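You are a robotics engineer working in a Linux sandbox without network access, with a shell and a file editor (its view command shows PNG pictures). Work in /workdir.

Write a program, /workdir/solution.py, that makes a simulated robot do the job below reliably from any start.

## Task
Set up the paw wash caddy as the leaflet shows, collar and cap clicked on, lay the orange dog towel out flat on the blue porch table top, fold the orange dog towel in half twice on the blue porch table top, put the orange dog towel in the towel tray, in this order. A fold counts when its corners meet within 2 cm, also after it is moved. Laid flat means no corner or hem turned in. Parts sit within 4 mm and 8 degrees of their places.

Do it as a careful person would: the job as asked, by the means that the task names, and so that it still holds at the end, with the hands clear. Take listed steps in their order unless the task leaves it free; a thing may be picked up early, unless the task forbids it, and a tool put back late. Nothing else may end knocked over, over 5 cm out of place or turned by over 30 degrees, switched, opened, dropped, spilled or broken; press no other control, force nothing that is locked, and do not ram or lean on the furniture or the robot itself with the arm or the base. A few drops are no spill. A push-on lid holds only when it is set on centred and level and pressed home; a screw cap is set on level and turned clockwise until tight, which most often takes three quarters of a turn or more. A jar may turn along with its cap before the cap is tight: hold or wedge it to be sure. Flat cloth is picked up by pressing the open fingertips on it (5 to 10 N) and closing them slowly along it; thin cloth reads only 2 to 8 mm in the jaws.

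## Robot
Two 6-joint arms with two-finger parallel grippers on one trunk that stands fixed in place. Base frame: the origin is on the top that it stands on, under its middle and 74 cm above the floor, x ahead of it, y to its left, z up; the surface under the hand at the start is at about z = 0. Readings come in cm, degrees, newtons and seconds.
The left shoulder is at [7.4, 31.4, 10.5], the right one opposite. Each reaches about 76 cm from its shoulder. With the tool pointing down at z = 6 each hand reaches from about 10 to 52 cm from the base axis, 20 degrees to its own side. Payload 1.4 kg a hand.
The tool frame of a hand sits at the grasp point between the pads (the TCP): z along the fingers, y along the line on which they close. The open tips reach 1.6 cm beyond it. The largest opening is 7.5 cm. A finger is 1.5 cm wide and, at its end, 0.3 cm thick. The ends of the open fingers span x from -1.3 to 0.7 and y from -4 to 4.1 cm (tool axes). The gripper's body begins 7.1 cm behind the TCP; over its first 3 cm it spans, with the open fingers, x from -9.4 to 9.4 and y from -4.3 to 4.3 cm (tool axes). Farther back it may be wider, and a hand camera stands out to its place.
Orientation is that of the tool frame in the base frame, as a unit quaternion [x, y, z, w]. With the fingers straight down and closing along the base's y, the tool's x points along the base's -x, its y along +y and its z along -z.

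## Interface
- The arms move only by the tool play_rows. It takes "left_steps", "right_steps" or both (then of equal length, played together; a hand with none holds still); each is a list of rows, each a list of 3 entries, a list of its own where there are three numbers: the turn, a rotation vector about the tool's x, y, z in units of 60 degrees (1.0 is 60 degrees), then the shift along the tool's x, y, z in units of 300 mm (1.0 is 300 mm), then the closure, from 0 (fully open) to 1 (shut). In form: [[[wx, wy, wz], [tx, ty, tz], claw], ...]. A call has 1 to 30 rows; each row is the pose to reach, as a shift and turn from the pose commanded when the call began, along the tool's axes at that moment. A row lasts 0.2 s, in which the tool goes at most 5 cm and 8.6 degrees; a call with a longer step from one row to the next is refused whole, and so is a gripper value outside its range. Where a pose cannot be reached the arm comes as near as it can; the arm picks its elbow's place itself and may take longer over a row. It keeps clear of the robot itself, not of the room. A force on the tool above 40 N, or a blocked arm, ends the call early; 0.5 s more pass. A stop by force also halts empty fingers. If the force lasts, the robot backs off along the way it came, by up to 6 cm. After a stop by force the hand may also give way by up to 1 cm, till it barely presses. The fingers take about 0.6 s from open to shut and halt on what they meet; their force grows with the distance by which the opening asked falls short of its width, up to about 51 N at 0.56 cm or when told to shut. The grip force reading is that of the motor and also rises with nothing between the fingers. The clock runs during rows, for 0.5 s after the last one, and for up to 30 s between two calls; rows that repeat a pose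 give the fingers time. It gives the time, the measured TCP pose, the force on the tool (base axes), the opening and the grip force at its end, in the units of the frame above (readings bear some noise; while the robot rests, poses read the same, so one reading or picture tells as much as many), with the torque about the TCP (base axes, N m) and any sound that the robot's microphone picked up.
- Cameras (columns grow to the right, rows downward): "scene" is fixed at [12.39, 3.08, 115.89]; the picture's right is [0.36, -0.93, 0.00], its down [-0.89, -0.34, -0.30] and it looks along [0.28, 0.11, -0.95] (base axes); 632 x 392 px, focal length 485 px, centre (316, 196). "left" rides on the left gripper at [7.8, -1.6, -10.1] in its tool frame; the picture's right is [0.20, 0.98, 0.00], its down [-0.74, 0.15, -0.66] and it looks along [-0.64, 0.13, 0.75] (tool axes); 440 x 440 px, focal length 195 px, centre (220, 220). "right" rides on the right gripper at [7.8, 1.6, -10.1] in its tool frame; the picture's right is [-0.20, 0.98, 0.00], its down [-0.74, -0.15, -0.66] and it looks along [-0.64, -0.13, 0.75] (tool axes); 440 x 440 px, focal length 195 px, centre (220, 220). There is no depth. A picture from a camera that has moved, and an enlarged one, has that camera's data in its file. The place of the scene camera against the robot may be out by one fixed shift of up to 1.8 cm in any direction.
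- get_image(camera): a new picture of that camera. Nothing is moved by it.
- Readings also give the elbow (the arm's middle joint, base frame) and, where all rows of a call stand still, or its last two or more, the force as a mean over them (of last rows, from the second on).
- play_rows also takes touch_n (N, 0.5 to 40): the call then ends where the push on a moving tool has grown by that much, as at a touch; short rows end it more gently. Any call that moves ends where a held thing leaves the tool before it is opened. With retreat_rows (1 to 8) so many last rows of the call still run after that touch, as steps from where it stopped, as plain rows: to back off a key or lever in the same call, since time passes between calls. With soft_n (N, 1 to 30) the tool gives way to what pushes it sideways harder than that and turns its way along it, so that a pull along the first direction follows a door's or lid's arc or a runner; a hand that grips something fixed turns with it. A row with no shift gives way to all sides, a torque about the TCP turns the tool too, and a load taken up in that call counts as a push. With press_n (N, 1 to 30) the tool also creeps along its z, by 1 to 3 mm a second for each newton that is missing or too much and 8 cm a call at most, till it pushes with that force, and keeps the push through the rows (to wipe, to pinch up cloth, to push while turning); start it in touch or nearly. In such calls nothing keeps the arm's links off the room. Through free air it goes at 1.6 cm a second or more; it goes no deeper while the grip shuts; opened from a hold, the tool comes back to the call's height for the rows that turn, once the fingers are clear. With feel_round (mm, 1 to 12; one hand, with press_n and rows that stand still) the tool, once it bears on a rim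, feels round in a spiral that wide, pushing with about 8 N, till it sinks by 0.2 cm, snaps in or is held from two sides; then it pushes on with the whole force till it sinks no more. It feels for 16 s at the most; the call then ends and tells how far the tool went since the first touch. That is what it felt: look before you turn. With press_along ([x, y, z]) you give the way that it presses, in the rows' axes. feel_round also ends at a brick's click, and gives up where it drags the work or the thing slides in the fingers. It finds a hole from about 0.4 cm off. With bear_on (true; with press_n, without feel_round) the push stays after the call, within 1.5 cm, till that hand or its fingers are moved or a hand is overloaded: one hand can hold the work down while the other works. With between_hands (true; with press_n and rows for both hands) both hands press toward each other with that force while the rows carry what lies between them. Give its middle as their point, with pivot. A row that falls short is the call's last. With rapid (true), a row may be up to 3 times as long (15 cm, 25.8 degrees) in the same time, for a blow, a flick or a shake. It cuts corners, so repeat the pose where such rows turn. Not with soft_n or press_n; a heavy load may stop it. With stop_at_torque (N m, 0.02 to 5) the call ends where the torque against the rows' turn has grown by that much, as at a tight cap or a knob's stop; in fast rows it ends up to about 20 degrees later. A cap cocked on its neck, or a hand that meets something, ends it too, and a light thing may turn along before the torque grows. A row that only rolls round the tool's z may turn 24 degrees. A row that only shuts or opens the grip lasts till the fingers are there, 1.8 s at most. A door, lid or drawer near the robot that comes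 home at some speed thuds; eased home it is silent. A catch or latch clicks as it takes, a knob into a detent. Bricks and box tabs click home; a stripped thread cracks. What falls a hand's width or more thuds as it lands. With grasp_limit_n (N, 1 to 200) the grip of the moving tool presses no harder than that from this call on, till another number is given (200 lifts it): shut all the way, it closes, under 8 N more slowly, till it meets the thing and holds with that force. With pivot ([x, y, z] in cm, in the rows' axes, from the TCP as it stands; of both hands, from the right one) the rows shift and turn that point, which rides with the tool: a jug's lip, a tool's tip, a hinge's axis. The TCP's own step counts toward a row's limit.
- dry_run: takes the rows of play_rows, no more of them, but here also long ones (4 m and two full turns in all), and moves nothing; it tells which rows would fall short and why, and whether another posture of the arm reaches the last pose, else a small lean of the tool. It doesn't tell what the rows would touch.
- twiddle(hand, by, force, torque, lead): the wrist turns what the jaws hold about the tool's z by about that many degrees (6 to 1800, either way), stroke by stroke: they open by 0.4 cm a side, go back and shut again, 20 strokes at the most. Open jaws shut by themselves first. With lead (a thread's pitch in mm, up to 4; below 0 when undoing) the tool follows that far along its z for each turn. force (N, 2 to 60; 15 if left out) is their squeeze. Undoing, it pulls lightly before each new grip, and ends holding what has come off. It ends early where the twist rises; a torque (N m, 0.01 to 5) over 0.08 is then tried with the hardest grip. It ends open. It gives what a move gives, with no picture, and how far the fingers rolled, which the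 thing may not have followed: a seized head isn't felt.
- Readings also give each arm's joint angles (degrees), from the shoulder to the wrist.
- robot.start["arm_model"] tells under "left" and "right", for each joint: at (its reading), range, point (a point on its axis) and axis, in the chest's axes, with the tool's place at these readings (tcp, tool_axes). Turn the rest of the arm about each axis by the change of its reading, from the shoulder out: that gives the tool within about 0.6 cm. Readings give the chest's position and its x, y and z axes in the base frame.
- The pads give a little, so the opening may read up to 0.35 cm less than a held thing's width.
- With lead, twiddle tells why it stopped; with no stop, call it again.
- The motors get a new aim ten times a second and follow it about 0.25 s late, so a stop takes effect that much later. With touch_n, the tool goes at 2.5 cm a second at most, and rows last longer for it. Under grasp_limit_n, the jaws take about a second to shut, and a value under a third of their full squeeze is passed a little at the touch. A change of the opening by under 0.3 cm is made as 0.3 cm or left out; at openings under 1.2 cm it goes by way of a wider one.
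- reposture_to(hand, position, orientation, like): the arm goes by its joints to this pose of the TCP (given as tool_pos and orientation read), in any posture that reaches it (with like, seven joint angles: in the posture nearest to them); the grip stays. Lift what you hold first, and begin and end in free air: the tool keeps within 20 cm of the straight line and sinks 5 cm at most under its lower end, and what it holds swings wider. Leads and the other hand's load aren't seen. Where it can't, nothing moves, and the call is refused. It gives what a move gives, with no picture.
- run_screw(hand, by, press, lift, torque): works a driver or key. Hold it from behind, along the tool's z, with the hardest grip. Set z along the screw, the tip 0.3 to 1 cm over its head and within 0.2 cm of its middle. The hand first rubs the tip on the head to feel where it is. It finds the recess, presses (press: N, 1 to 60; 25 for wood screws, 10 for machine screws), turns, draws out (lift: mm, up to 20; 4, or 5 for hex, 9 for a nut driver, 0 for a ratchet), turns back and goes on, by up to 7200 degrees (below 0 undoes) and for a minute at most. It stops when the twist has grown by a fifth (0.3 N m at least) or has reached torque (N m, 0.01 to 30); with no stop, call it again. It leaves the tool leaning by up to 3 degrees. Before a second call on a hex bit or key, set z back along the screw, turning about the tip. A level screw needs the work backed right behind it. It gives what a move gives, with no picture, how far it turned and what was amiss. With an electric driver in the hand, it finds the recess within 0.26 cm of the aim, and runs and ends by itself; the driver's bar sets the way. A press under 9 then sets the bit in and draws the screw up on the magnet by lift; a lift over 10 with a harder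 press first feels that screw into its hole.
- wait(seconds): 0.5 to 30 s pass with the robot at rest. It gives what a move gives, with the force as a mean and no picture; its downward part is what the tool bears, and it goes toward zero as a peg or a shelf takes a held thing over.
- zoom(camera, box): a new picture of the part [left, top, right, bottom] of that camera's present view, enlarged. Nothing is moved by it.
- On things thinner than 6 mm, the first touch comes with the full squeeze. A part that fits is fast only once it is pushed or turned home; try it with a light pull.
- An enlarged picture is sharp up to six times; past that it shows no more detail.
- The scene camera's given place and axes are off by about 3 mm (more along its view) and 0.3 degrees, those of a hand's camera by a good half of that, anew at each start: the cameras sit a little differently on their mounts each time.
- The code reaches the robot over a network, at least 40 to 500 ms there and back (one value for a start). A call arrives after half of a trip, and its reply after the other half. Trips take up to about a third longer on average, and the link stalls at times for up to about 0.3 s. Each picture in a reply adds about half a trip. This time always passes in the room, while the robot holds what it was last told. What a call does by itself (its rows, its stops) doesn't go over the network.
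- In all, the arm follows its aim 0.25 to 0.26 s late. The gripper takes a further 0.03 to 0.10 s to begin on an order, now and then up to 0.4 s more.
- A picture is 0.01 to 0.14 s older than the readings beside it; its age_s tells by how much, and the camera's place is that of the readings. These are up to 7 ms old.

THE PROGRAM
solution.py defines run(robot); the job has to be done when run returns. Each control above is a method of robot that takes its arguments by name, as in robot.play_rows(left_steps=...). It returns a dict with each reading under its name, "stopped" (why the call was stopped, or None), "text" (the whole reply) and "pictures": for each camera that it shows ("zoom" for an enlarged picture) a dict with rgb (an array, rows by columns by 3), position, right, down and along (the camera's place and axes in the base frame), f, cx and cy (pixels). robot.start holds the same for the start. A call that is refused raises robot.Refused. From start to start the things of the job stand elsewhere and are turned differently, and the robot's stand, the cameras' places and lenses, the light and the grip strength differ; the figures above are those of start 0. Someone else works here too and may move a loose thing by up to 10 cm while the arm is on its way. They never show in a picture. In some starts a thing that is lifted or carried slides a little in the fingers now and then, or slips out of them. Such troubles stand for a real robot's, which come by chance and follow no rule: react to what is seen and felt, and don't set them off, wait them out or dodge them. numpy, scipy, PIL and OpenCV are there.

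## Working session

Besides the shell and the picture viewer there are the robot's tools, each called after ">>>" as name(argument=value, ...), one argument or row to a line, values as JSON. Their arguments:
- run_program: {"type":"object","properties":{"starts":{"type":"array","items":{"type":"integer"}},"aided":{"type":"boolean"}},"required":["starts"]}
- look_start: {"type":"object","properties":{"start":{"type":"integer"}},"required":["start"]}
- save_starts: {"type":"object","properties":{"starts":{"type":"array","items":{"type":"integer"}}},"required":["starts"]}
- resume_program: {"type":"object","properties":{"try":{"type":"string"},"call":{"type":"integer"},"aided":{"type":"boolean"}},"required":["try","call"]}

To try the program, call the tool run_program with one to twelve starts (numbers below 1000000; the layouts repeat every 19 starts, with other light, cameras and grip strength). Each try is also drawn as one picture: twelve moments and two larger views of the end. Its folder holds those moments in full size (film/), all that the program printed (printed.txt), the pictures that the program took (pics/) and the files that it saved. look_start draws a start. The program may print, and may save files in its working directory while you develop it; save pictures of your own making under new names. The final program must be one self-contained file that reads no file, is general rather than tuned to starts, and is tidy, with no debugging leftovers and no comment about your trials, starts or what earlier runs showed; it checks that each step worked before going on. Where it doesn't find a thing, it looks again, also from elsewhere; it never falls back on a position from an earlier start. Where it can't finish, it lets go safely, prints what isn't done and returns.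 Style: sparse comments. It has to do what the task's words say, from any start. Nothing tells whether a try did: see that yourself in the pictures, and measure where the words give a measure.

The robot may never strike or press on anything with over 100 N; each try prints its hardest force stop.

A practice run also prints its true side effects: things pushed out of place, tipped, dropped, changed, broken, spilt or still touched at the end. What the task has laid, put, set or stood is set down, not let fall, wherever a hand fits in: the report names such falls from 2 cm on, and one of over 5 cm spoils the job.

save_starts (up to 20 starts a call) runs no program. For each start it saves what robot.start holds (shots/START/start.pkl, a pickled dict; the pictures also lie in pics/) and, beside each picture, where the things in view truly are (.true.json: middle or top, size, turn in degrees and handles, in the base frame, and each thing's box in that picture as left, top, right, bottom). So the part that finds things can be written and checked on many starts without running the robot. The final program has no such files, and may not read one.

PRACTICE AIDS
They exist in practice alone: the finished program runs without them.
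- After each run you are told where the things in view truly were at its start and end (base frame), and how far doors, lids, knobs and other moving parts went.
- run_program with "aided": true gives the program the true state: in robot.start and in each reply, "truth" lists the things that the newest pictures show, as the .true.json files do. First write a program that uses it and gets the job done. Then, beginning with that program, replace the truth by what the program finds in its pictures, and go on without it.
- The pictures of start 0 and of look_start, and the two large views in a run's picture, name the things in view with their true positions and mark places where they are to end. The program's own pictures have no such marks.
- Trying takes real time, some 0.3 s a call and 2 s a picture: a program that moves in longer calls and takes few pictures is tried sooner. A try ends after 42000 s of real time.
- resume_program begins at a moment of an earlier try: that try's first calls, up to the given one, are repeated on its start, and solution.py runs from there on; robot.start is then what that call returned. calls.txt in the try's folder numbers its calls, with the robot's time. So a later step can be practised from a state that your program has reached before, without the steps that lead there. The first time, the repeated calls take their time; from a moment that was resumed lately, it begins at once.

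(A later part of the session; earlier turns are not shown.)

```bash
cd /workdir && cat src/a_geom.py src/b_arm.py
```

```text
"""Sets up the paw wash caddy, then spreads and folds the dog towel and puts it in its tray."""
import copy
import itertools

import cv2
import numpy as np
from scipy import ndimage
from scipy.optimize import least_squares
from scipy.spatial.transform import Rotation

UP = np.array([0.0, 0.0, 1.0])


class Failed(Exception):
    pass


def vec(*v):
    return np.array(v, float)


def unit(v):
    return v / (np.linalg.norm(v, axis=-1, keepdims=True) + 1e-12)


def turn(w):
    """Rotation matrix of a rotation vector (radians)."""
    return cv2.Rodrigues(np.asarray(w, float))[0]


def about(axis, deg):
    return turn(unit(axis) * np.radians(deg))


def turn_of(R):
    return Rotation.from_matrix(R).as_rotvec()


def frame(p, R):
    T = np.eye(4)
    T[:3, :3], T[:3, 3] = R, p
    return T


def upright(p):
    return frame(p, np.eye(3))


def twist(x):
    return frame(x[:3], turn(x[3:6]))


def inv(T):
    return frame(-T[:3, :3].T @ T[:3, 3], T[:3, :3].T)


def apply(T, X):
    return np.asarray(X, float) @ T[:3, :3].T + T[:3, 3]


def shifted(T, d):
    return frame(T[:3, 3] + d, T[:3, :3])


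def blend(A, B, t):
    R = turn(t * turn_of(B[:3, :3] @ A[:3, :3].T)) @ A[:3, :3]
    return frame(A[:3, 3] + t * (B[:3, 3] - A[:3, 3]), R)


def gap(A, B):
    """Distance (cm) and angle (degrees) between two poses."""
    return np.linalg.norm(A[:3, 3] - B[:3, 3]), np.degrees(np.linalg.norm(turn_of(A[:3, :3].T @ B[:3, :3])))


def heading(v):
    return np.degrees(np.arctan2(v[1], v[0]))


def toward(deg):
    return vec(np.cos(np.radians(deg)), np.sin(np.radians(deg)), 0)


def wrap(deg, period=360):
    return (deg + period / 2) % period - period / 2


def hand_pose(p, yaw, pitch, roll=0.0):
    """Fingers down, leaning by pitch toward the heading yaw, then rolled about themselves."""
    y, t, r = np.radians([yaw, pitch, roll])
    return frame(p, turn([0, 0, y]) @ turn([0, -t, 0]) @ np.diag([-1.0, 1, -1]) @ turn([0, 0, r]))


def tip_pose(p, R):
    """The hand's pose, turned by R, that has its fingertips over p and their lowest corners at its height."""
    return frame(p - R @ vec(-0.3, 0, 1.6) + 0.8 * abs(R[2, 0]) * UP, R)


class View:
    """A picture with its camera; T maps camera axes (right, down, along) to the room."""

    def __init__(self, rgb, T, f, c):
        self.rgb, self.T, self.f, self.c = rgb, T, f, np.asarray(c, float)

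    @classmethod
    def of(cls, pic):
        R = Rotation.from_matrix(np.array([pic['right'], pic['down'], pic['along']], float).T).as_matrix()
        return cls(np.asarray(pic['rgb']), frame(pic['position'], R), pic['f'], (pic['cx'] - 0.5, pic['cy'] - 0.5))

    def at(self, T):
        return View(self.rgb, T, self.f, self.c)

    @property
    def eye(self):
        return self.T[:3, 3]

    def project(self, X):
        d = (np.asarray(X, float) - self.eye) @ self.T[:3, :3]
        return self.c + self.f * d[..., :2] / np.maximum(d[..., 2:], 0.1)

    def ray(self, uv):
        d = (np.asarray(uv, float) - self.c) / self.f
        return np.concatenate([d, np.ones_like(d[..., :1])], -1) @ self.T[:3, :3].T

    def on_plane(self, uv, z):
        d = self.ray(uv)
        return self.eye + d * ((z - self.eye[2]) / np.minimum(d[..., 2:], -1e-3))

    def inside(self, uv, margin=1.0):
        h, w = self.rgb.shape[:2]
        return ((uv[..., 0] > margin) & (uv[..., 0] < w - 1 - margin)
                & (uv[..., 1] > margin) & (uv[..., 1] < h - 1 - margin))


def sample(img, uv):
    """Bilinear look-up of img at an array of (column, row) points."""
    flat = np.asarray(uv, np.float32).reshape(-1, 2)
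    n = len(flat)
    grid = np.zeros((n // 1000 + 1, 1000, 2), np.float32)
    grid.reshape(-1, 2)[:n] = np.clip(flat, -1e4, 1e4)
    out = cv2.remap(img, grid, None, cv2.INTER_LINEAR, borderMode=cv2.BORDER_REPLICATE)
    return out.reshape((-1,) + img.shape[2:])[:n].reshape(np.shape(uv)[:-1] + img.shape[2:])
JOINTS = [0, 1, 3, 4, 5, 6]
DRAG = vec(0.18, 1.0, 0.7, 0.7, 0.5, 0.45)
STIFFNESS = np.radians([80, 80, 80, 10, 10, 10])
RUN_UP = vec(0.5, 0.9, 0.9, 1.0, 0.9, 1.0)
OPEN = 7.5
DEG6 = vec(1, 1, 1, *np.radians([1, 1, 1]))


class Arm:
    """Kinematics and state of one arm. `errors` holds base shift, joint offsets and camera shift."""

    def __init__(self, side, start):
        self.side = side
        self.out = 1 if side == 'left' else -1
        m = start['arm_model'][side]
        chest = np.array(start['chest position'], float)
        self.zero = np.array(m['at'], float)[JOINTS]
        self.range = np.array(m['range'], float)[JOINTS]
        self.points = np.array(m['point'], float)[JOINTS] + chest
        self.axes = unit(np.array(m['axis'], float)[JOINTS])
        self.tool = frame(m['tcp'] + chest, Rotation.from_matrix(np.array(m['tool_axes']).T).as_matrix())
        self.base = self.points[0] * [1, 1, 0]
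        self.errors = np.zeros(18)
        self.claw = 0.0
        self.lag = np.array([-DRAG, DRAG])
        self.update(start)
        self.aim = self.q.copy()
        self.synced = False
        self.mount = inv(self.read) @ View.of(start['pictures'][side]).T

    def update(self, reply):
        s = self.side
        self.read = frame(reply[s + '_tool_pos'], Rotation.from_quat(reply[s + '_orientation']).as_matrix())
        rounded = np.array(reply[s + '_joint angles'], float)[JOINTS]
        exact = self.solve(self.read, rounded)
        self.q = rounded if exact is None else (rounded + exact) / 2
        self.force = np.array(reply[s + '_contact_force'], float)
        self.opening = reply[s + '_opening']

    def chain(self, q):
        R, t, points, axes = np.eye(3), np.zeros(3), [], []
        for point, axis, a in zip(self.points, self.axes, np.radians(q - self.zero)):
            points.append(R @ point + t)
            axes.append(R @ axis)
            Q = turn(axis * a)
            R, t = R @ Q, R @ (point - Q @ point) + t
        return frame(t, R) @ self.tool, np.array(points), np.array(axes)

    def solve(self, T, q):
        q = np.array(q, float)
        for _ in range(20):
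            now, points, axes = self.chain(q)
            e = np.r_[T[:3, 3] - now[:3, 3], 20 * turn_of(T[:3, :3] @ now[:3, :3].T)]
            if np.abs(e).max() < 2e-3:
                return q
            J = np.vstack([np.cross(axes, now[:3, 3] - points).T, 20 * axes.T])
            step = np.linalg.solve(J.T @ J + 0.05 * np.eye(6), J.T @ e)
            q += np.degrees(step * min(1, 0.5 / np.abs(step).max()))
        return None

    def stand(self, errors):
        return frame(self.base, np.eye(3)) @ twist(errors[:6] * DEG6) @ frame(-self.base, np.eye(3))

    def pose(self, q=None, errors=None):
        """Where the tool truly is at these readings."""
        errors = self.errors if errors is None else errors
        return self.stand(errors) @ self.chain((self.q if q is None else q) + errors[6:12])[0]

    def lens(self, errors=None):
        return self.mount @ twist((self.errors if errors is None else errors)[12:] * DEG6)

    def camera(self, q=None, errors=None):
        return self.pose(q, errors) @ self.lens(errors)

    def ik(self, T, near=None, margin=3.5):
        """Readings at which the tool truly has this pose, or None."""
        if near is None:
            bearing = heading(T[:3, 3] - self.base)
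            near = vec(self.axes[0, 2] * bearing, 30, 85, 45, 90, 0)
            for roll in (0, 70, -70):
                q = self.ik(T, near + [0, 0, 0, 0, 0, roll], margin)
                if q is not None:
                    return q
            return None
        q = self.solve(inv(self.stand(self.errors)) @ T, near + self.errors[6:12])
        if q is None:
            return None
        q -= self.errors[6:12]
        return q if (q > self.range[:, 0] + margin).all() and (q < self.range[:, 1] - margin).all() else None

    def trail(self, way):
        """How far each joint stays behind its aim when it moves this way (1 or -1)."""
        return np.where(way > 0, self.lag[1], self.lag[0])

    def learn(self, way):
        """Takes the present lag as that of the joints that have just come this way (0: unknown)."""
        lag = np.clip(self.aim - self.q, -2.5 * DRAG - 0.3, 2.5 * DRAG + 0.3)
        change = np.where(way == 0, 0, lag - self.trail(way))
        self.lag = self.lag + change * np.where([way < 0, way > 0], 1.0, 0.5)
        middle = self.lag.mean(0)
        half = np.clip((self.lag[1] - self.lag[0]) / 2, 0.6 * DRAG, 1.6 * DRAG)
        middle = np.where(way == 0, middle, lag - way * half)
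        self.lag = np.array([middle - half, middle + half])

    def jacobian(self, q, point):
        """Shift (cm) and turn (degrees) of a point of the room that rides with the tool, per degree."""
        _, points, axes = self.chain(q + self.errors[6:12])
        stand = self.stand(self.errors)
        axes = axes @ stand[:3, :3].T
        return np.vstack([np.radians(1) * np.cross(axes, point - apply(stand, points)).T, axes.T])

    def strain(self, q, point, force):
        """How far the aim has to lie beyond q for the tool to exert this force at that point."""
        return self.jacobian(q, point)[:3].T @ force / np.radians(100) / STIFFNESS

    def bearing(self, p):
        return heading(p - self.base)

    def links(self, q=None):
        """Balls (centres, radii) that wrap the arm up to the wrist."""
        P = apply(self.stand(self.errors), self.chain((self.q if q is None else q) + self.errors[6:12])[1])
        P[0, 2] = 0
        balls = [(a + t * (b - a), r) for a, b, r in zip(P[:-1], P[1:], (5, 5, 6, 4.5, 4.5))
                 for t in np.linspace(0, 1, int(np.linalg.norm(b - a) / 3) + 2)]
        return np.array([c for c, _ in balls]), np.array([r for _, r in balls], float)


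def hand_shape(opening):
    """Balls (centres in tool axes, radii) that wrap the fingers and the gripper's body."""
    balls = []
    for z in np.arange(1.2, -6.1, -0.8):
        thick = np.interp(-z, [-1.6, 5.5], [0.2, 1.15])
        heel = np.interp(-z, [-1.6, 2.5, 4, 5.2], [-1.1, -5, -6.5, -9.4])
        for x in np.linspace(0.5 - thick, heel + thick, int((0.5 - heel) / 1.2) + 2):
            balls += [(x, s * (opening / 2 + thick), z, thick + 0.15) for s in (1, -1)]
    balls += [(x, y, -7.4, 1.4) for x in np.linspace(-8.2, -0.6, 5) for y in np.linspace(-4, 4, 5)]
    balls += [(-4.4, 0, z, 3.3) for z in (-10, -13, -16)]
    balls = np.array(balls)
    return balls[:, :3], balls[:, 3]


def hand_balls(arm, opening):
    centres, radii = hand_shape(opening)
    eye = arm.mount[:3, 3] - 1.1 * arm.mount[:3, 2]
    rod = [eye + t * (vec(-2, 0, -12) - eye) for t in (0, 0.25, 0.45, 0.65, 0.85)]
    return np.vstack([centres, rod]), np.r_[radii, 1.9, 1, 1, 1, 1]


class Body:
    """Both arms, moved through rows that are worked out in joint angles."""

    def __init__(self, robot):
        self.robot = robot
        self.left, self.right = Arm('left', robot.start), Arm('right', robot.start)
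        self.arms = (self.left, self.right)
        self.heard = ''

    def call(self, name, **args):
        try:
            reply = getattr(self.robot, name)(**args)
        except self.robot.Refused as why:
            raise Failed(f'{name} was refused: {why}')
        for arm in self.arms:
            if arm.side + '_tool_pos' in reply:
                arm.update(reply)
        self.heard += str(reply.get('heard', ''))
        dbg_call(self, name, args, reply)  #DBG
        return reply

    def sync(self, arm):
        """After a stop the commanded pose is unknown: command one outright."""
        aim = np.clip(arm.aim, arm.range[:, 0] + 2, arm.range[:, 1] - 2)
        T = arm.chain(aim)[0]
        try:
            self.call('reposture_to', hand=arm.side, position=T[:3, 3].tolist(),
                      orientation=Rotation.from_matrix(T[:3, :3]).as_quat().tolist(),
                      like=np.insert(arm.q, 2, 0).tolist())
        except Failed as why:
            dbg('no sync', why)  #DBG
            return
        arm.aim, arm.synced = aim, True

    def play(self, paths, claws=None, **options):
        """paths: {arm: joint angles, one set a row}. Returns the last reply; ends at a stop."""
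        n = max(len(p) for p in paths.values())
        claws = {arm: np.atleast_1d((claws or {}).get(arm, arm.claw)) for arm in paths}
        for first in range(0, n, 30):
            args = dict(options)
            for arm, path in paths.items():
                part, shut = ([rows[min(k, len(rows) - 1)] for k in range(first, min(n, first + 30))]
                              for rows in (path, claws[arm]))
                back = inv(arm.chain(arm.aim)[0])
                steps = [back @ arm.chain(q)[0] for q in part]
                args[arm.side + '_steps'] = [[(np.degrees(turn_of(D[:3, :3])) / 60).tolist(),
                                              (D[:3, 3] / 30).tolist(), float(c)] for D, c in zip(steps, shut)]
                arm.aim, arm.claw = np.array(part[-1]), shut[-1]
            reply = self.call('play_rows', **args)
            short = any('out of reach' in key for key in reply)
            if reply['stopped'] or short or 'press_n' in options:
                for arm in paths:
                    arm.aim, arm.synced = arm.q.copy(), False
                reply['stopped'] = reply['stopped'] or (short and 'out of reach') or None
                break
        return reply

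    @staticmethod
    def split(arm, stops, speed):
        """Rows through these joint angles, at most `speed` cm each."""
        rows, last = [], arm.aim
        for q in stops:
            far, angle = gap(arm.chain(last)[0], arm.chain(q)[0])
            swing = np.abs(q - last).max()
            n = int(max(far / speed, angle / min(6.0, 3 * speed), swing / min(5.0, 3 * speed))) + 1
            rows += [last + (q - last) * k / n for k in range(1, n + 1)]
            last = q
        return rows

    @staticmethod
    def line(arm, poses, step=2.0, begin=None):
        """Joint angles along straight lines through true poses."""
        q = arm.q if begin is None else begin
        last, out = arm.pose(q), []
        for T in poses:
            far, angle = gap(last, T)
            n = int(max(far / step, angle / 6)) + 1
            for k in range(1, n + 1):
                q = arm.ik(blend(last, T, k / n), q, margin=2.5 if k == n else 0.5)
                if q is None:
                    raise Failed(f'the {arm.side} hand cannot reach {np.round(T[:3, 3])}')
                out.append(q)
            last = T
        return out

    @staticmethod
    def lead(arm, path):
        """Adds to a path what each joint needs to overcome its friction."""
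        out, last, ahead = [], arm.q, np.clip(arm.aim - arm.q, *arm.lag)
        for q in path:
            ahead = np.clip(ahead + 12 * DRAG * (q - last), *arm.lag)
            out.append(np.clip(q + ahead, arm.range[:, 0] + 1.2, arm.range[:, 1] - 1.2))
            last = q
        return out

    def follow(self, arm, path, speed=3.0, claw=None, **options):
        rows = self.split(arm, self.lead(arm, path), speed)
        return self.play({arm: rows}, None if claw is None else {arm: claw}, **options)

    def move(self, arm, *poses, speed=3.0, claw=None, **options):
        return self.follow(arm, self.line(arm, poses, 0.8 * speed), speed, claw, **options)

    def arrive(self, arm, T, away):
        """Backs off toward `away` and comes to T in one run of every joint, so that their lag repeats."""
        back, goal = self.line(arm, [shifted(T, away), T], 99)[-2:]
        way = np.where(goal >= back, 1, -1)
        back = goal - way * np.maximum(np.abs(goal - back), RUN_UP)
        aims = [back + arm.trail(np.where(way * (back - arm.q) < 0, -way, way)), back + arm.trail(way), goal + arm.trail(way)]
        rows = self.split(arm, aims[:1], 1.5) + aims[:1] + [aims[1] + t * (aims[2] - aims[1]) for t in (0.25, 0.5, 0.75, 1, 1, 1)]
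        reply = self.play({arm: rows})
        if not reply['stopped']:
            arm.learn(way)
        return reply

    def grip(self, arm, width, rows=3, **options):
        return self.play({arm: [arm.aim] * rows}, {arm: float(np.clip(1 - width / OPEN, 0, 1))}, **options)
```

```bash
cd /workdir && cat src/m_job.py src/n_fit.py
```

```text
class Worker(Body):
    """Looking and getting about among the things on the table."""

    def __init__(self, robot):
        super().__init__(robot)
        self.cameras = {name: View.of(pic) for name, pic in robot.start['pictures'].items()}
        self.survey = Survey(self, self.cameras['scene'].T)
        self.posts = {'unknown': PARTS_BLANKET, 'towel': (42, -10, 24, 7.5), 'mast': (0, 0, 6, 150)}
        self.tables = {}
        self.load = {arm: NOTHING for arm in self.arms}
        self.filled = []
        self.marks = {'caddy': Caddy(self.filled), 'tray': Tray()}
        self.index = {}

    def place(self, name):
        return flat_pose(self.survey.places[self.index[name]])

    @property
    def caddy(self):
        return self.place('caddy')

    def look(self, arm=None, at=None, pad=0.0):
        """A picture of a hand's camera or the scene camera, enlarged on the points `at` if given."""
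        name = 'scene' if arm is None else arm.side
        T = self.survey.scene() if arm is None else arm.camera()
        whole = self.cameras[name].at(T)
        if at is not None:
            at = np.atleast_2d(at)
            uv = whole.project(at)
            size = np.array(whole.rgb.shape[1::-1])
            rim = 3 + pad * whole.f / np.linalg.norm(at - whole.eye, axis=1).min()
            lo, hi = np.clip(uv.min(0) - rim, 0, size), np.clip(uv.max(0) + rim, 0, size)
            half = size * np.clip(((hi - lo) / size).max(), 1 / 6, 1) / 2
            if half[0] < 0.45 * size[0]:
                mid = np.clip((lo + hi) / 2, half, size - half)
                box = np.rint(np.r_[mid - half, mid + half]).astype(int).tolist()
                return View.of(self.call('zoom', camera=name, box=box)['pictures']['zoom']).at(T)
        return View.of(self.call('get_image', camera=name)['pictures'][name]).at(T)

    def hand(self, arm, q=None, opening=None, loaded=True):
        centres, radii = hand_balls(arm, arm.opening if opening is None else opening)
        if loaded:
            centres, radii = join((centres, radii), self.load[arm])
        return apply(arm.pose(q), centres), radii

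    def robot_balls(self):
        return join(*[part for arm in self.arms for part in (self.hand(arm), arm.links())])

    def blockers(self):
        return self.robot_balls()

    def evidence(self, arm=None, at=None, pad=0.0):
        name = 'scene' if arm is None else arm.side
        balls = join(*[b for a in self.arms for b in (self.hand(a, loaded=a is not arm), a.links())])
        if name not in self.tables:
            self.tables[name] = table_tone(self.look(arm), balls)
        return Evidence(self.look(arm, at, pad), self.tables[name], balls)

    def clear(self, arm, path, opening=None, ignore=()):
        """The least distance of the hand and its load from the things about and from its own shoulder."""
        centres, radii = join(hand_balls(arm, arm.opening if opening is None else opening), self.load[arm])
        posts = np.vstack([post for name, post in self.posts.items() if name not in ignore]
                          + [(*arm.base[:2], 0, 15)])
        least = 20.0
        for q in path:
            posts[-1, 2] = np.interp(q[2], [124, 131], [6.5, 9])
            c = apply(arm.pose(q), centres)
            near = posts[np.hypot(*(posts[:, :2] - c[:, :2].mean(0)).T) < posts[:, 2] + 22]
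            if len(near):
                out = np.hypot(c[:, None, 0] - near[:, 0], c[:, None, 1] - near[:, 1]) - near[:, 2]
                up = c[:, None, 2] - near[:, 3]
                d = np.hypot(np.maximum(out, 0), np.maximum(up, 0)) + np.minimum(np.maximum(out, up), 0)
                least = min(least, (d.min(1) - radii).min())
        return least

    def ground_room(self, arm, q):
        centres, radii = self.hand(arm, q, loaded=False)
        return (centres[:, 2] - radii).min()

    def upward(self, arm, q, height):
        """Joint angles over the same spot at this height, leaning out as far as that needs."""
        T = arm.pose(q)
        axis = np.cross(toward(arm.bearing(T[:3, 3])), UP)
        for lean in range(0, 70, 4):
            high = arm.ik(frame([T[0, 3], T[1, 3], max(height, T[2, 3])], turn(axis * np.radians(lean)) @ T[:3, :3]), q)
            if high is not None:
                return high
        return q

    def travel(self, arm, goal, claw=None, speed=4.0, ignore=()):
        """Goes to these joint angles, over the things on the table."""
        if goal is None:
            raise Failed(f'a place is out of reach of the {arm.side} hand')
        if not arm.synced:
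            self.sync(arm)
        need = min(2.0, self.clear(arm, [arm.q], None, ignore) - 0.2, self.clear(arm, [goal], None, ignore) - 0.2)
        floor = min(3.0, *[self.hand(arm, q)[0][:, 2].min() - 0.3 for q in (arm.q, goal)])
        best = (-99, None)
        for height in (None, 12, 15, 18, 21, 24, 28):
            stops = [goal] if height is None else [self.upward(arm, arm.q, height), self.upward(arm, goal, height), goal]
            path = self.split(arm, stops, 2.5)
            low = min(self.hand(arm, q)[0][:, 2].min() for q in path)
            room = min(self.clear(arm, path, None, ignore), need + low - floor)
            best = max(best, (room, stops), key=lambda b: b[0])
            if room >= need:
                break
        dbg('travel', arm.side, arm.pose(goal)[:3, 3], 'height', height, 'room', round(best[0], 1), round(need, 1))  #DBG
        stops = best[1]
        stops[-1] = self.lead(arm, stops)[-1]
        rows = self.split(arm, stops, speed)
        reply = self.play({arm: rows}, None if claw is None else {arm: claw})
        if reply['stopped']:
            if 'left the tool' not in reply['stopped']:
                reached = np.argmin(np.abs(rows - arm.q).max(1))
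                self.play({arm: self.split(arm, rows[:max(1, reached - 1)][::-1][:8], speed)})
            raise Failed(f"the {arm.side} hand was stopped on its way: {reply['stopped']}")

    def park(self, arms, region):
        """Folds the arms back to where they hide the least of these points from the scene camera."""
        view = self.cameras['scene'].at(self.survey.scene())
        for arm in arms:
            options = []
            for swing in (0, 25, 50, 75, 100):
                for radius in (17, 24):
                    q = arm.ik(hand_pose(arm.base + radius * toward(arm.out * swing) + 22 * UP, arm.out * swing, 32))
                    if q is not None:
                        hides = hidden(view, region, join(self.hand(arm, q), arm.links(q))).mean()
                        options.append((hides + 1e-4 * np.abs(q - arm.q).max(), q))
            self.travel(arm, min(options, key=lambda o: o[0])[1])

    def viewpoint(self, arm, spot, targets, yaw, pitch, roll=0, share=0.9):
        """Joint angles near the given hand pose from which the camera sees the targets past the fingers."""
        whole = self.cameras[arm.side]
        tries = sorted((abs(a) + 1.5 * abs(b), a, b) for a in range(-60, 61, 10) for b in range(-24, 41, 8))
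        for _, a, b in tries:
            T = hand_pose(spot, yaw + a, pitch + b, roll)
            view = whole.at(T @ arm.lens())
            seen = view.inside(view.project(targets), 25) & ((targets - view.eye) @ view.T[:3, 2] > 3)
            if seen.mean() < share:
                continue
            q = arm.ik(T, margin=5)
            if q is not None and self.clear(arm, [q]) > 2.5 and (seen & ~hidden(view, targets, self.hand(arm, q))).mean() >= share:
                return q
        return None

    def outline(self, name):
        half = self.marks[name].half
        return apply(self.place(name), sides(half, 0.5, CADDY_TOP)[0][::3])

    def sight_mark(self, name, arm, reach=0.0, turns=(0,)):
        """Fits a landmark in a new picture and adds it to the survey. Tells if it showed."""
        mark, C, here = self.marks[name], self.place(name), self.survey.places[self.index[name]]
        view = self.look(arm, self.outline(name), reach + 1)
        if reach:
            C = flat_pose(search_mark(view, mark, here, reach, here[2] + np.array(turns), mark.half[0] / 30)[0])
        C, H, matched = fit_mark(view, mark, C, self.blockers())
        D = inv(self.place(name)) @ C  #DBG
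        dbg('sight', name, arm and arm.side, D[:3, 3], np.degrees(turn_of(D[:3, :3])), round(matched, 2))  #DBG
        dbg_part('mark', view, [(mark, C)])  #DBG
        if matched < 0.6:
            return False
        self.survey.add(self.index[name], arm, None if arm is None else arm.q, view, C, H)
        self.survey.solve()
        return True

    def find_mark(self, name, arm, around):
        """Finds a landmark with the scene camera, moving this arm aside if need be."""
        for attempt in range(3):
            place, score = search_mark(self.look(), self.marks[name], around, 40, np.arange(-180, 180, 5), 0.5)
            dbg('find', name, place, round(score, 2))  #DBG
            self.index[name] = len(self.survey.places)
            self.survey.places.append(place)
            if score > 0.45 and self.sight_mark(name, None, 1.5, (-3, 0, 3)):
                return
            self.survey.places.pop()
            swing = arm.out * (100 - 40 * attempt)
            self.travel(arm, arm.ik(hand_pose(arm.base + 22 * toward(swing) + 22 * UP, swing, 32)))
        raise Failed(f'the {name} was not found')

    def moved(self, name):
        """Tells if the scene camera shows a landmark in a new place, and notes that place."""
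        old, mark = self.index[name], self.marks[name]
        here, view = self.survey.places[old], self.look(None, self.outline(name), 12)
        matched = fit_mark(view, mark, self.place(name), self.blockers())[2]
        dbg('moved?', name, round(matched, 2))  #DBG
        if matched > 0.55:
            return False
        if name == 'caddy' and len(self.filled) > 3:
            mark = Caddy(HOLES)
        place, score = search_mark(view, mark, here, 12, here[2] + np.arange(-36, 37, 4), mark.half[0] / 20)
        dbg('moved?', name, place - here, round(score, 2))  #DBG
        if score < 0.4 or np.abs((place - here) / [1.0, 1.0, 5]).max() < 1:
            return False
        self.index[name] = len(self.survey.places)
        self.survey.places.append(place)
        if self.sight_mark(name, None, 0.5):
            return True
        self.index[name] = old
        self.survey.places.pop()
        return False

    def calibrate(self, arm, name, spots, share=0.9, least=4):
        """Looks at a landmark from many postures. spots: bearing, radius, height, pitch and roll of the hand."""
        sightings = self.survey.sightings
        for attempt in range(3):
            first = len(sightings)
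            for bearing, radius, height, pitch, roll in spots:
                bearing += (0, 5, -5)[attempt]
                spot = arm.base + radius * toward(bearing) + height * UP
                targets = self.outline(name)
                yaw = bearing + 0.5 * wrap(heading(targets.mean(0) - spot + 12 * toward(bearing)) - bearing)
                q = self.viewpoint(arm, spot, targets, yaw, pitch, roll, share)
                if q is not None:
                    self.travel(arm, q)
                    known = sum(s[0] is arm for s in sightings)
                    self.sight_mark(name, arm, 7 if known < 2 else 3, np.arange(-8, 9, 2) if known < 3 else (0,))
            self.park([arm], self.outline(name))
            last = len(sightings)
            if self.moved(name):
                del sightings[first:last]
                self.survey.solve(3)
            elif sum(s[0] is arm for s in sightings) >= least:
                self.survey.solve(3)
                return
        raise Failed(f'the {arm.side} hand camera did not see the {name} often enough')

    def ready_left(self):
        for arm in self.arms:
            arm.aim = self.upward(arm, arm.q, arm.read[2, 3] + 1.5)
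            self.sync(arm)
        self.park(self.arms, PARTS_AREA)
        self.find_mark('caddy', self.left, (45, 20))
        self.calibrate(self.left, 'caddy', LEFT_SPOTS, least=6)

    def ready_right(self):
        self.park(self.arms, grid((22, 58), (-48, 20), 6, 2.0))
        self.find_mark('tray', self.right, (45, -25))
        self.fence_tray()
        self.calibrate(self.right, 'tray', RIGHT_SPOTS, 0.65)
        self.calibrate(self.right, 'caddy', FAR_SPOTS, 0.7)

    def fence_tray(self):
        ground = apply(self.place('tray'), grid((-12, 12), (-8, 8), 2))
        self.posts['tray'] = np.c_[ground[:, :2], [(2.3, CADDY_TOP)] * len(ground)]


PARTS_BLANKET = [(45, 15, 26, 10.5), (45, 50, 26, 10.5)]
PARTS_AREA = grid((22, 58), (0, 62), 6, 2.0)
LEFT_SPOTS = [(0, 36, 18, 22, 0), (8, 40, 20, 28, 25), (-10, 43, 16, 22, -30), (-35, 36, 16, 12, 0),
              (-45, 25, 16, 8, -35), (0, 21, 17, 10, 30), (5, 28, 24, 35, -20), (45, 24, 16, 8, 0),
              (35, 34, 17, 15, 35), (20, 42, 17, 22, -15), (-20, 42, 20, 30, 10)]
RIGHT_SPOTS = [(0, 22, 19, 12, -20), (0, 32, 22, 22, 15), (5, 42, 22, 30, -10), (-20, 42, 18, 25, 30),
               (-35, 27, 17, 8, 0), (22, 46, 17, 28, -25), (35, 36, 16, 12, 0), (45, 25, 16, 8, 30),
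               (20, 30, 27, 35, -30), (25, 38, 12, 10, 20)]
FAR_SPOTS = [(55, 48, 18, 30, 0), (45, 53, 16, 35, -25), (60, 38, 17, 15, 25)]
# For each part: what it goes on, the height of its foot there, and the height at which it enters.
SEATS = {'washer': (None, CADDY_FLOOR, CADDY_TOP), 'liner': ('washer', 0.3, 8.2), 'collar': ('washer', 6.85, 8.2),
         'soap': (None, CADDY_FLOOR, CADDY_TOP), 'brush': (None, CADDY_FLOOR, CADDY_TOP),
         'balm': (None, CADDY_FLOOR, CADDY_TOP), 'cap': ('balm', 5.8, 7.5)}
LIDS = ('collar', 'cap')
SQUEEZE = {'liner': 11, 'cap': 30}
# Parts go in aslant, from a little behind their seats, so that their lowest edge finds the way.
LEAN = {'collar': 8.0, 'cap': 5.0}
BEHIND = {'collar': 0.3, 'cap': 0.5}
SCAN_SPOTS = [(-35, 23, 19, 14), (0, 21, 19, 14), (40, 23, 19, 14), (25, 34, 19, 20), (-20, 34, 19, 20)]


class Fitter(Worker):
    """Puts the caddy's parts together with the left hand."""

    def __init__(self, robot):
        super().__init__(robot)
        self.places = {}
        self.held = None
        self.squash = 0.0
        self.done = []

    def note(self, name, T):
        part = PARTS[name]
        self.places[name] = T
        self.posts[name] = (T[0, 3], T[1, 3], part.radius, T[2, 3] + part.height)
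        if self.lies(name):
            self.posts[name] = [(*c[:2], part.radius, 2 * part.radius) for c in part.balls(T)[0]]

    def lies(self, name):
        return self.places[name][2, 2] < 0.5

    def forget(self, name):
        self.places.pop(name, None)
        self.posts.pop(name, None)

    def blockers(self):
        return join(self.robot_balls(), *[PARTS[name].balls(T) for name, T in self.places.items()])

    def loose(self):
        return [name for name in PARTS if name not in self.filled and not (self.held and self.held[0] == name)]

    def hold(self, name, grip):
< truncated lines 299-490 >
...('held', name, D[:3, 3], tilt(D), np.array([f[1] for f in fits]), 'true', dbg_off(self, name, now))  #DBG
        dbg_part('held_' + name, e.view, [(part, now)])  #DBG
        self.hold(name, inv(arm.pose()) @ now)

    def sight_end(self, name):
        """Looks at one end of a lying part; of the cups, only that tells which end is the open one."""
        arm, part, T = self.left, PARTS[name], self.places[name]
        options = []
        for end, swing, height in itertools.product((0, 1), (0, 30, -30, 55, -55), (10, 15, 20)):
            centre, out = self.ends(name, T)[end], (2 * end - 1) * T[:3, 2]
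            q = arm.ik(hand_pose(centre + height * UP + 0.6 * (height - 13) * out, heading(-out) + swing, 25), margin=5)
            if q is not None and self.clear(arm, [q], OPEN) > 1.5:
                options.append((unit(arm.camera(q)[:3, 3] - centre) @ out - 0.01 * height, end, q))
        if not options:
            raise Failed(f'the {name} lies out of sight')
        _, end, q = max(options, key=lambda o: o[0])
        self.travel(arm, q, 0)
        if not self.sight_part(name, 1.5):
            raise Failed(f'the {name} was moved')
        T = self.places[name]
        view = self.look(arm, self.ends(name, T)[end], part.radius + 1)
        rim, within = (sample(tones(view.rgb)[..., 2], view.project(apply(T, ring(k * part.radius, end * part.height)[0])))
                       for k in (0.89, 0.5))
        dbg('end', end, np.median(rim - within), np.std(within), np.std(rim)); dbg_part('end', view, [(part, T)])  #DBG
        if name in ('washer', 'liner') and (np.median(rim - within) > 0.15) != end:
            self.note(name, lying(self.ends(name, T).mean(0), heading(-T[:3, 2]), part))

    def pick_up(self, name):
        """Takes a lying part, if possible with the hand leaning so that it can stand the part up."""
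        arm, part = self.left, PARTS[name]
        levels = min(part.grip, part.height - 1.6), part.height / 2, 1.8

        def grasp(level, back, pitch, above):
            T = self.places[name]
            tip = apply(T, level * UP) * [1, 1, 0] + (max(0.4, part.radius - 1.3) + above) * UP
            return tip_pose(tip, hand_pose(tip, heading(T[:3, 2]) + back, pitch)[:3, :3])

        self.sight_end(name)
        options = []
        for way in itertools.product(levels, (0, 180), (0, 10, -10, 20, -30, -34, -26)):
            path = [arm.ik(grasp(*way, above), margin=5) for above in (0, 3)]
            if all(q is not None for q in path):
                room = self.clear(arm, path, self.span(name), [name])
                options.append((min(room, 0.8) + (way[:2] == (levels[0], 0) and way[2] < -20) - 0.005 * len(options), way))
        if not options or max(options)[0] < -0.5:
            raise Failed(f'the {name} lies out of reach')
        way = max(options)[1]
        dbg('lying plan', name, max(options))  #DBG
        self.travel(arm, self.upward(arm, arm.ik(grasp(*way, 3), margin=2), 2 * part.radius + 4.5), 1 - self.span(name) / OPEN)
        if not self.sight_part(name, 1.0):
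            raise Failed(f'the {name} was moved')
        self.move(arm, grasp(*way, 3), grasp(*way, 1), speed=1.5)
        self.arrive(arm, grasp(*way, 0), UP)
        self.close_on(name, self.places[name], (0.06, 0.5, 0.5, 4, 0.7))

    def close_on(self, name, T, spread):
        """Grips a part whose pose is about T, and lifts it."""
        arm, part = self.left, PARTS[name]
        self.grip(arm, 0, 1, grasp_limit_n=SQUEEZE.get(name, 40))
        dbg('grip', arm.opening, part.width, _STATE['reply']['left_gripper_force'])  #DBG
        if abs(arm.opening - part.width) > 0.9:
            raise Failed(f'the fingers missed the {name}')
        view = self.look(arm, self.ends(name, T), part.radius + 1)
        T, matched, self.squash = fit_part(view, part, T, spread + (4 if name in SQUEEZE else 1,), self.mask(name))
        dbg('gripped', T[:3, 3] - self.places[name][:3, 3], tilt(T), round(matched, 2), round(self.squash, 1), dbg_off(self, name, T))  #DBG
        dbg_part('gripped_' + name, view, [(part, T)])  #DBG
        self.hold(name, inv(arm.pose()) @ T)
        self.forget(name)
        self.move(arm, shifted(arm.pose(), 3 * UP), speed=1.5)
        self.sight_held()

    def take(self, name, wary):
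        """Takes a part; one that lies is stood up first."""
        arm, part = self.left, PARTS[name]
        for attempt in range(3):
            if self.lies(name):
                self.pick_up(name)
                self.set_down()
        if self.lies(name):
            raise Failed(f'the {name} could not be stood up')
        pitch, yaw = self.plan(name)

        def grasp(above=0.0):
            return self.stance(self.places[name][:3, 3] * [1, 1, 0] + above * UP, yaw) @ self.grip_pose(name, pitch)

        above = min(5.0, part.height - part.grip + 3.2)
        self.travel(arm, arm.ik(grasp(above), margin=2), 1 - self.span(name) / OPEN)
        if not self.sight_part(name, 1.5) or wary and not self.undisturbed():
            raise Failed('a part was moved')
        self.move(arm, grasp(above), grasp(1.0), speed=1.5)
        for attempt in range(3):
            self.arrive(arm, grasp(), UP)
            if not self.sight_part(name) and wary:
                raise Failed(f'the {name} was moved')
            off = apply(inv(grasp()), arm.pose()[:3, 3])
            dbg('at grasp', off, gap(arm.pose(), grasp())[1])  #DBG
            if abs(off[1]) < 0.2 and np.linalg.norm(off) < 0.35:
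                break
        self.close_on(name, self.stance(self.places[name][:3, 3], yaw), (0.5, 0.5, 0.06, 0.7, 0.7))

    def aim_at(self, name):
        """One look at the held part and its seat. Gives the seat as the hand's camera has it."""
        arm, base = self.left, SEATS[name][0]
        foot, rim = self.seat(name)
        self.sight_held()
        if base is None:
            view = self.look(arm, self.outline('caddy'), 1)
            fits = [fit_mark(view, self.marks['caddy'], shifted(self.caddy, d), self.blockers(), (0.6, 0.6, 0.3, 0.5, 0.5, 1))
                    for d in [0] + [0.6 * toward(a) for a in (0, 90, 180, 270)]]
            C, _, matched = fits[np.argmax([f[2] for f in fits] + vec(0.08, 0, 0, 0, 0))]
            seen = apply(C, HOLES[name][:2] + (CADDY_TOP,))
            dbg_part('caddy', view, [(self.marks['caddy'], C)])  #DBG
        else:
            view = self.look(arm, self.ends(base, self.places[base]), PARTS[base].radius + 1)
            B, matched, _ = fit_part(view, PARTS[base], self.places[base], (0.5, 0.5, 0.1, 0.3, 0.3, 0), self.mask(base))
            seen = apply(B, SEATS[name][2] * UP)
            dbg_part('base', view, [(PARTS[base], B)])  #DBG
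        dbg('seat', seen - [foot[0], foot[1], rim], round(matched, 2))  #DBG
        if matched < 0.3:
            raise Failed(f'the place for the {name} is not where it was')
        return seen

    def put(self, name):
        arm, part = self.left, PARTS[name]
        foot, rim = self.seat(name)
        mouth, depth = vec(foot[0], foot[1], rim), rim - foot[2]
        ways = self.ways_in(name, inv(self.held[1]), 5) or self.ways_in(name, inv(self.held[1]), 3)
        if not ways:
            self.set_down()
            raise Failed(f'the place for the {name} is out of reach')
        yaw = ways[0][1]
        ahead = toward(yaw)
        lean = LEAN.get(name, -11.0)

        def tool(height, forward=0.0, lean=0.0):
            """The hand's pose for the part's foot at this height over the mouth, its foot swung ahead by lean."""
            return self.stance(mouth + height * UP + forward * ahead, yaw, lean) @ inv(self.held[1])

        def offset():
            off = (arm.pose() @ self.held[1])[:3, 3] - mouth
            return vec(off @ ahead, off @ np.cross(UP, ahead), off[2])

        dip = part.radius * np.sin(np.radians(abs(lean)))
        start = 1.2 * (name == 'collar') + 0.7 + dip
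        self.travel(arm, arm.ik(tool(start + 1.2, -0.15, lean), margin=2))
        mouth = self.aim_at(name)
        self.heard = ''
        for attempt, aside in enumerate((0, 0, 0.12, -0.12)):
            behind, beyond = -BEHIND.get(name, 0.15) - 0.12 * attempt, 0.15 * (attempt + (name != 'cap'))
            for _ in range(4):
                self.arrive(arm, tool(start, behind, lean), UP)
                mouth = self.aim_at(name) + aside * np.cross(UP, ahead)
                dbg('hover', offset(), tilt(arm.pose() @ self.held[1]))  #DBG
                if abs(offset()[0] - behind) < 0.15 and abs(offset()[1]) < 0.1:
                    break
            inside = min(1.5, depth - 0.2)
            for poses in ([tool(dip, behind, lean), tool(-dip - 0.2, beyond, lean)],
                          [tool(-inside, 0.7 * beyond, 0.3 * lean * (name not in LIDS))]):
                self.move(arm, *poses, speed=0.6)
                dbg('in', offset(), tilt(arm.pose() @ self.held[1]), arm.aim - arm.q)  #DBG
            self.sight_held()
            dbg('entered?', offset(), tilt(arm.pose() @ self.held[1]))  #DBG
            if offset()[2] < -0.55 * inside:
                break
            self.move(arm, shifted(arm.pose(), (start + 0.5 - offset()[2]) * UP), speed=1.0)
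        else:
            raise Failed(f'the {name} does not go in')
        low = -depth - 0.2 + 1.3 * (name == 'liner')
        self.move(arm, tool(max(low, -inside - 1)), tool(low), speed=0.8)
        self.sight_held()
        dbg('in', offset(), tilt(arm.pose() @ self.held[1]), 'want', low)  #DBG
        if offset()[2] > low + 1.3:
            raise Failed(f'the {name} does not go all the way in')
        if name in LIDS:
            self.press(mouth)
            dbg('in', offset(), tilt(arm.pose() @ self.held[1]), 'want', -depth)  #DBG
        self.filled.append(name)
        self.release(upright(foot))
        for attempt in range(3):
            view = self.look(arm, self.ends(name, self.places[name]), part.radius + 1)
            S, matched, _ = fit_part(view, part, self.places[name], (0.4, 0.4, 0.4, 2, 2, 0), self.mask(name))
            dbg('SEATED', name, S[:3, 3] - foot, tilt(S), round(matched, 2), self.heard, dbg_off(self, name, upright(foot)))  #DBG
            dbg_part('seated_' + name, view, [(part, S)])  #DBG
            if matched > 0.25:
                return
            self.follow(arm, [self.upward(arm, arm.q, arm.pose()[2, 3] + 2)])
        self.filled.remove(name)
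        raise Failed(f'the {name} is not seen in its place')

    def press(self, point):
        """Presses straight down at a point, ever harder, till something clicks."""
        arm = self.left
        T, rest, trim = arm.pose(), arm.aim.copy(), 0
        for force in range(4, 41, 4):
            now = arm.pose()
            off = np.r_[(T[:3, 3] - now[:3, 3]) * [1, 1, 0], np.degrees(turn_of(T[:3, :3] @ now[:3, :3].T))]
            trim = trim + 0.5 * np.linalg.solve(arm.jacobian(arm.q, now[:3, 3]), off)
            aim = rest + trim + arm.strain(arm.q, point, -force * UP)
            reply = self.play({arm: self.split(arm, [aim], 1.0)})
            dbg('press', force, arm.pose()[:3, 3] - T[:3, 3], gap(T, arm.pose())[1], arm.force, arm.aim - arm.q, self.heard)  #DBG
            if 'snap' in self.heard or 'click' in self.heard or reply['stopped']:
                break
        self.play({arm: self.split(arm, [arm.q.copy()], 1.5)})
        if 'snap' not in self.heard and 'click' not in self.heard:
            raise Failed(f'the {self.held[0]} did not click on')

    def set_down(self):
        """Stands the held part on a free spot of the table; if the hand can't, it lays it across its reach."""
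        arm, (name, grip) = self.left, self.held
        part, spots = PARTS[name], grid((26, 41), (14, 56), 3)
        posts = np.vstack([post for key, post in self.posts.items() if key != 'unknown'])
        room = (np.hypot(*(spots[:, None, :2] - posts[:, :2]).T).T - posts[:, 2]).min(1)
        options = []
        for k, swing in itertools.product(np.argsort(-room)[:12], range(-105, 106, 15)):
            yaw = arm.bearing(spots[k]) + swing
            for bonus, T in ((5, self.stance(spots[k], yaw)), (-0.1 * abs(abs(swing) - 95), lying(spots[k], yaw, part))):
                path = [arm.ik(shifted(T, z * UP) @ inv(grip), margin=5) for z in (0, 6)]
                if all(q is not None for q in path) and self.ground_room(arm, path[0]) > 0:
                    options.append((bonus + min(3, self.clear(arm, path, self.span(name), ['unknown'])) * 3 + 0.2 * min(room[k], 9)
                                    - 0.005 * abs(swing), T))
        if not options:
            raise Failed(f'there is no room to set the {name} down')
        T = max(options, key=lambda o: o[0])[1]
        dbg('set down', T[:3, 3], T[:3, 2], max(o[0] for o in options))  #DBG
        self.travel(arm, arm.ik(shifted(T, 4 * UP) @ inv(grip)))
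        for z in (1.5, -0.1):
            self.sight_held()
            self.move(arm, shifted(T, z * UP) @ inv(self.held[1]), speed=0.8)
        self.sight_held(); dbg('down', (arm.pose() @ self.held[1])[:3, 2:].T)  #DBG
        self.release(T)

    def release(self, T):
        """Lets go of the held part, whose pose is about T, and lifts the hand off it."""
        arm, (name, grip) = self.left, self.held
        part = PARTS[name]
        self.note(name, frame(np.r_[(arm.pose() @ grip)[:2, 3], T[2, 3]], T[:3, :3]))
        self.grip(arm, self.span(name), 3)
        self.hold(None, None)
        self.move(arm, shifted(arm.pose(), (3 + (part.radius if self.lies(name) else part.height - part.grip)) * UP), speed=1.5)

    def recover(self):
        """Lifts the hand clear and finds out anew where things are."""
        arm = self.left
        if not arm.synced:
            self.sync(arm)
        if not self.holds():
            self.hold(None, None)
            self.grip(arm, min(OPEN, max(arm.opening + 1.5, 4)))
        self.follow(arm, [self.upward(arm, arm.q, h) for h in np.linspace(arm.pose()[2, 3], 19, 8)], 2.0)
        self.posts['unknown'] = PARTS_BLANKET
        self.park([arm], PARTS_AREA)
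        if self.moved('caddy'):
            self.fence_caddy()
        if self.held:
            del self.posts['unknown']
        else:
            self.scan(True)

    def assemble(self):
        self.scan()
        for name in PARTS:
            for attempt in range(7):
                try:
                    if not self.held:
                        self.take(name, attempt == 0)
                    self.put(name)
                    break
                except Failed as why:
                    dbg('FAILED', name, why)  #DBG
                    dbg_img('failed', self.look(self.left).rgb)  #DBG
                    dbg_keep(self, 'failed')  #DBG
                    print(f'Fitting the {name} goes on after this:', why)
                    if name in self.filled:
                        break
                    if attempt == 6:
                        raise
                    self.recover()
```

```bash
cd /workdir && sed -n 44,240p src/n_fit.py
```

```text
        self.held = name and (name, grip)
        self.load[self.left] = PARTS[name].balls(grip) if name else NOTHING

    def mask(self, *but):
        """A test for points hidden by the robot, the caddy or parts other than these."""
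        balls = join(*[b for arm in self.arms for b in (self.hand(arm, loaded=False), arm.links())])
        others = {name: T for name, T in self.places.items() if name not in but}
        if self.held and self.held[0] not in but:
            others[self.held[0]] = self.left.pose() @ self.held[1]

        def test(view, X):
            out = hidden(view, X, balls)
            for name, T in others.items():
                if np.linalg.norm(T[:2, 3] - X[:, :2].mean(0)) < 25:
                    out |= PARTS[name].covers(T, view.eye, X, 0.15)
            way = view.eye - X
            at = apply(inv(self.caddy), X + way * ((CADDY_TOP - X[:, 2]) / way[:, 2])[:, None])
            return out | (X[:, 2] < CADDY_TOP + 0.1) & (np.abs(at[:, :2]).max(1) < CADDY_SIDE / 2 + 0.3)
        return test

    @staticmethod
    def ends(name, T):
        return apply(T, [(0, 0, 0), (0, 0, PARTS[name].height)])

    def overview(self):
        return [self.evidence(None, grid((20, 58), (y - 19, y + 19), 19, 5.0), 2) for y in (14, 48)]

    def scan(self, upset=False):
        """Finds every loose part, with the scene camera and the left hand's camera. After an upset some may lie."""
        arm = self.left
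        for attempt in range(3):
            self.posts['unknown'] = PARTS_BLANKET
            views = []
            for bearing, radius, height, pitch in SCAN_SPOTS:
                bearing += (0, 14, -14)[attempt]
                self.travel(arm, arm.ik(hand_pose(arm.base + radius * toward(bearing) + height * UP, bearing, pitch)))
                views.append(self.evidence(arm))
            self.park([arm], PARTS_AREA)
            views += self.overview()
            for name in self.filled:
                for e in views:
                    e.explain(PARTS[name], self.places[name])
            spots = grid((14, 62), (-12, 72), 0.6)
            spots = spots[np.abs(apply(inv(self.caddy), spots)[:, :2]).max(1) > CADDY_SIDE / 2 + 0.5]
            missing = []
            for name in self.loose():
                self.forget(name)
                spot, score = search_standing(views, PARTS[name], spots)
                T = upright(spot)
                dbg('scan', name, spot, round(score, 2))  #DBG
                if upset or attempt:
                    fallen, rival = search_lying(views, PARTS[name], spots)
                    dbg('scan lying', name, fallen[:3, 3], heading(fallen[:3, 2]), round(rival, 2))  #DBG
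                    if rival > score + 0.05 and name not in LIDS:
                        T, score = fallen, rival
                if score < 0.55 - 0.08 * attempt:
                    missing.append(name)
                    continue
                self.note(name, T)
                for e in views:
                    e.explain(PARTS[name], self.places[name])
            self.posts['towel'] = carve(views, 'towel', (20, 64), (-26, 30), 8)
            self.fence_caddy()
            if not missing:
                del self.posts['unknown']
                return
        raise Failed('not found: ' + ', '.join(missing))

    def fence_caddy(self):
        self.posts['caddy'] = np.c_[apply(self.caddy, grid((-6, 6), (-6, 6), 2))[:, :2], [(1.8, CADDY_TOP)] * 49]
        for name in self.filled:
            self.note(name, upright(self.seat(name)[0]))

    def undisturbed(self):
        """Tells if no loose part is seen to be missing from its place."""
        views = self.overview() + [self.evidence(self.left)]
        for name in self.loose():
            own = [copy.copy(e) for e in views]
            for e in own:
                e.free = e.free.copy()
                for other, T in self.places.items():
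                    if other != name:
                        e.explain(PARTS[other], T)
            T = self.places[name]
            score, seen = rate_all(own, PARTS[name], T[:3, :3], T[:3, 3] + grid((-0.6, 0.6), (-0.6, 0.6), 0.6))
            if seen.min() > 0.5 and score.max() < 0.2:
                dbg('gone', name, score.max(), seen.min())  #DBG
                return False
        return True

    def seat(self, name):
        """Where a part's foot is to end, and the height at which it enters."""
        base, depth, rim = SEATS[name]
        if base is None:
            return apply(self.caddy, HOLES[name][:2] + (depth,)), rim
        return apply(self.places[base], depth * UP), self.places[base][2, 3] + rim

    @staticmethod
    def span(name):
        return min(OPEN, 2 * PARTS[name].radius + 1.8)

    @staticmethod
    def stance(foot, yaw, lean=0.0):
        """The pose of a part that faces along yaw, with its foot swung ahead by lean."""
        return frame(foot, turn([0, 0, np.radians(yaw)]) @ turn([0, -np.radians(lean), 0]))

    @staticmethod
    def grip_pose(name, pitch):
        """The hand's pose in the axes of the part; the pads' lowest corners come to lie by its axis."""
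        part, t = PARTS[name], np.radians(pitch)
        back = 0.8 * (1.6 * np.sin(t) - 0.5 * np.cos(t))
        return hand_pose(vec(-back, 0, part.grip), 0, pitch)

    def grasps(self, name, foot, grip, lift, ignore, lean=0, margin=6):
        """Ways for the hand to hold a part that stands at `foot`, best first: (rating, yaw)."""
        arm, out = self.left, []
        others = join(NOTHING, *[PARTS[other].balls(T) for other, T in self.places.items() if other not in ignore])
        for swing in range(-100, 101, 10):
            yaw = arm.bearing(foot) + swing
            q = arm.ik(self.stance(foot, yaw) @ grip, margin=margin * (3 if lean > 0 else 1))
            high = None if q is None else arm.ik(self.stance(foot + lift * UP, yaw, lean) @ grip, q, margin=margin - 1)
            if high is not None:
                path = [q, (q + high) / 2, high]
                room = self.clear(arm, path, self.span(name), ignore + ['towel'])
                room = min(room, self.clear(arm, path, self.span(name), ignore) + 1.0)
                hides = hidden(self.cameras['left'].at(arm.camera(q)), foot + PARTS[name].skin[0], others).mean()
                out.append((min(room, 1.5) - 3 * max(0, 0.5 - room) - 0.006 * abs(swing) - 1.5 * hides, yaw))
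        return sorted(out, reverse=True)

    def ways_in(self, name, grip, margin=6):
        foot, rim = self.seat(name)
        base = [SEATS[name][0], 'liner'] if SEATS[name][0] else []
        return self.grasps(name, foot, grip, rim - foot[2] + 2.0, [name] + base, LEAN.get(name, -11.0), margin)

    def plan(self, name):
        """The pitch and heading of the hand for taking a part, so that it can also set it in."""
        options = []
        for pitch in range(20, 49, 4):
            take = self.grasps(name, self.places[name][:3, 3], self.grip_pose(name, pitch), 5, [name])
            put = take and self.ways_in(name, self.grip_pose(name, pitch - 2))
            if put:
                options.append((take[0][0] + put[0][0] - 0.02 * pitch, pitch, take[0][1]))
        if not options:
            raise Failed(f'the {name} is out of reach')
        dbg('plan', name, np.array(max(options)))  #DBG
        return max(options)[1:]

    def sight_part(self, name, reach=0.0):
        """Looks at a part on the table with the hand's camera. Notes its pose and tells if it is there."""
        part, T = PARTS[name], self.places[name]
        e = self.evidence(self.left, self.ends(name, T), part.radius + 1 + reach)
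        for other, place in self.places.items():
            if other != name and np.linalg.norm(place[:2, 3] - e.view.eye[:2]) < np.linalg.norm(T[:2, 3] - e.view.eye[:2]):
                e.explain(PARTS[other], place)
        near = self.ends(name, T).mean(0) * [1, 1, 0] + grid((-reach, reach), (-reach, reach), 0.3)
        if reach and self.lies(name):
            T = search_lying([e], part, near, heading(T[:3, 2]) + vec(-15, 0, 15))[0]
        elif reach:
            T = upright(search_standing([e], part, near)[0])
        spread = (0.05, 1, 1, 8, 0, 0) if self.lies(name) else (1, 1, 0.05, 0, 0, 0)
        T, matched, _ = fit_part(e.view, part, T, spread, self.mask(name))
        score = rate_all([e], part, T[:3, :3], T[None, :3, 3])[0][0]
        dbg('see', name, T[:3, 3] - self.places[name][:3, 3], round(matched, 2), round(score, 2))  #DBG
        dbg_part('see_' + name, e.view, [(part, T)])  #DBG
        if matched < (0.3 if score > 0.55 else 0.45) or score < (0.25 if reach else 0.05):
            return False
        self.note(name, T)
        return True

    def holds(self):
        return bool(self.held) and self.left.claw > 0.9 and self.left.opening > PARTS[self.held[0]].width - 1.0

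    def sight_held(self):
        """Fits the held part anew, as it may have slid or swung in the fingers."""
        arm, (name, grip) = self.left, self.held
        part, T = PARTS[name], arm.pose() @ grip
        if not self.holds():
            raise Failed(f'the {name} slipped out of the fingers')
        e = self.evidence(arm, self.ends(name, T), part.radius + 2)
        centre, guesses = apply(T, part.grip * UP), []
        slides = grid((-1.5, 1.5), (-2.4, 2.4), 0.3)[:, [0, 2, 1]]
        for swing in range(-42, 43, 3):
            R = T[:3, :3] @ turn([0, np.radians(swing), 0])
            spots = centre + (slides - part.grip * UP) @ R.T
            score = rate_all([e], part, R, spots)[0] - 0.01 * np.linalg.norm(slides, axis=1) - 0.001 * abs(swing)
            guesses.append((score.max(), frame(spots[score.argmax()], R)))
        mask, slid = self.mask(name), max(guesses, key=lambda g: g[0])[1]
        fits = [fit_part(e.view, part, G, (play, 0.03, play, 0.3, 3, 0), mask, 0.5, self.squash)
                for G, play in ((T, 0.03), (T, 0.4), (slid, 0.4))]
        now = fits[np.argmax([f[1] for f in fits] - vec(0, 0.06, 0.08))][0]
        D = inv(T) @ now  #DBG
        dbg('held', name, D[:3, 3], tilt(D), np.array([f[1] for f in fits]), 'true', dbg_off(self, name, now))  #DBG
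        dbg_part('held_' + name, e.view, [(part, now)])  #DBG
        self.hold(name, inv(arm.pose()) @ now)

    def sight_end(self, name):
        """Looks at one end of a lying part; of the cups, only that tells which end is the open one."""
```

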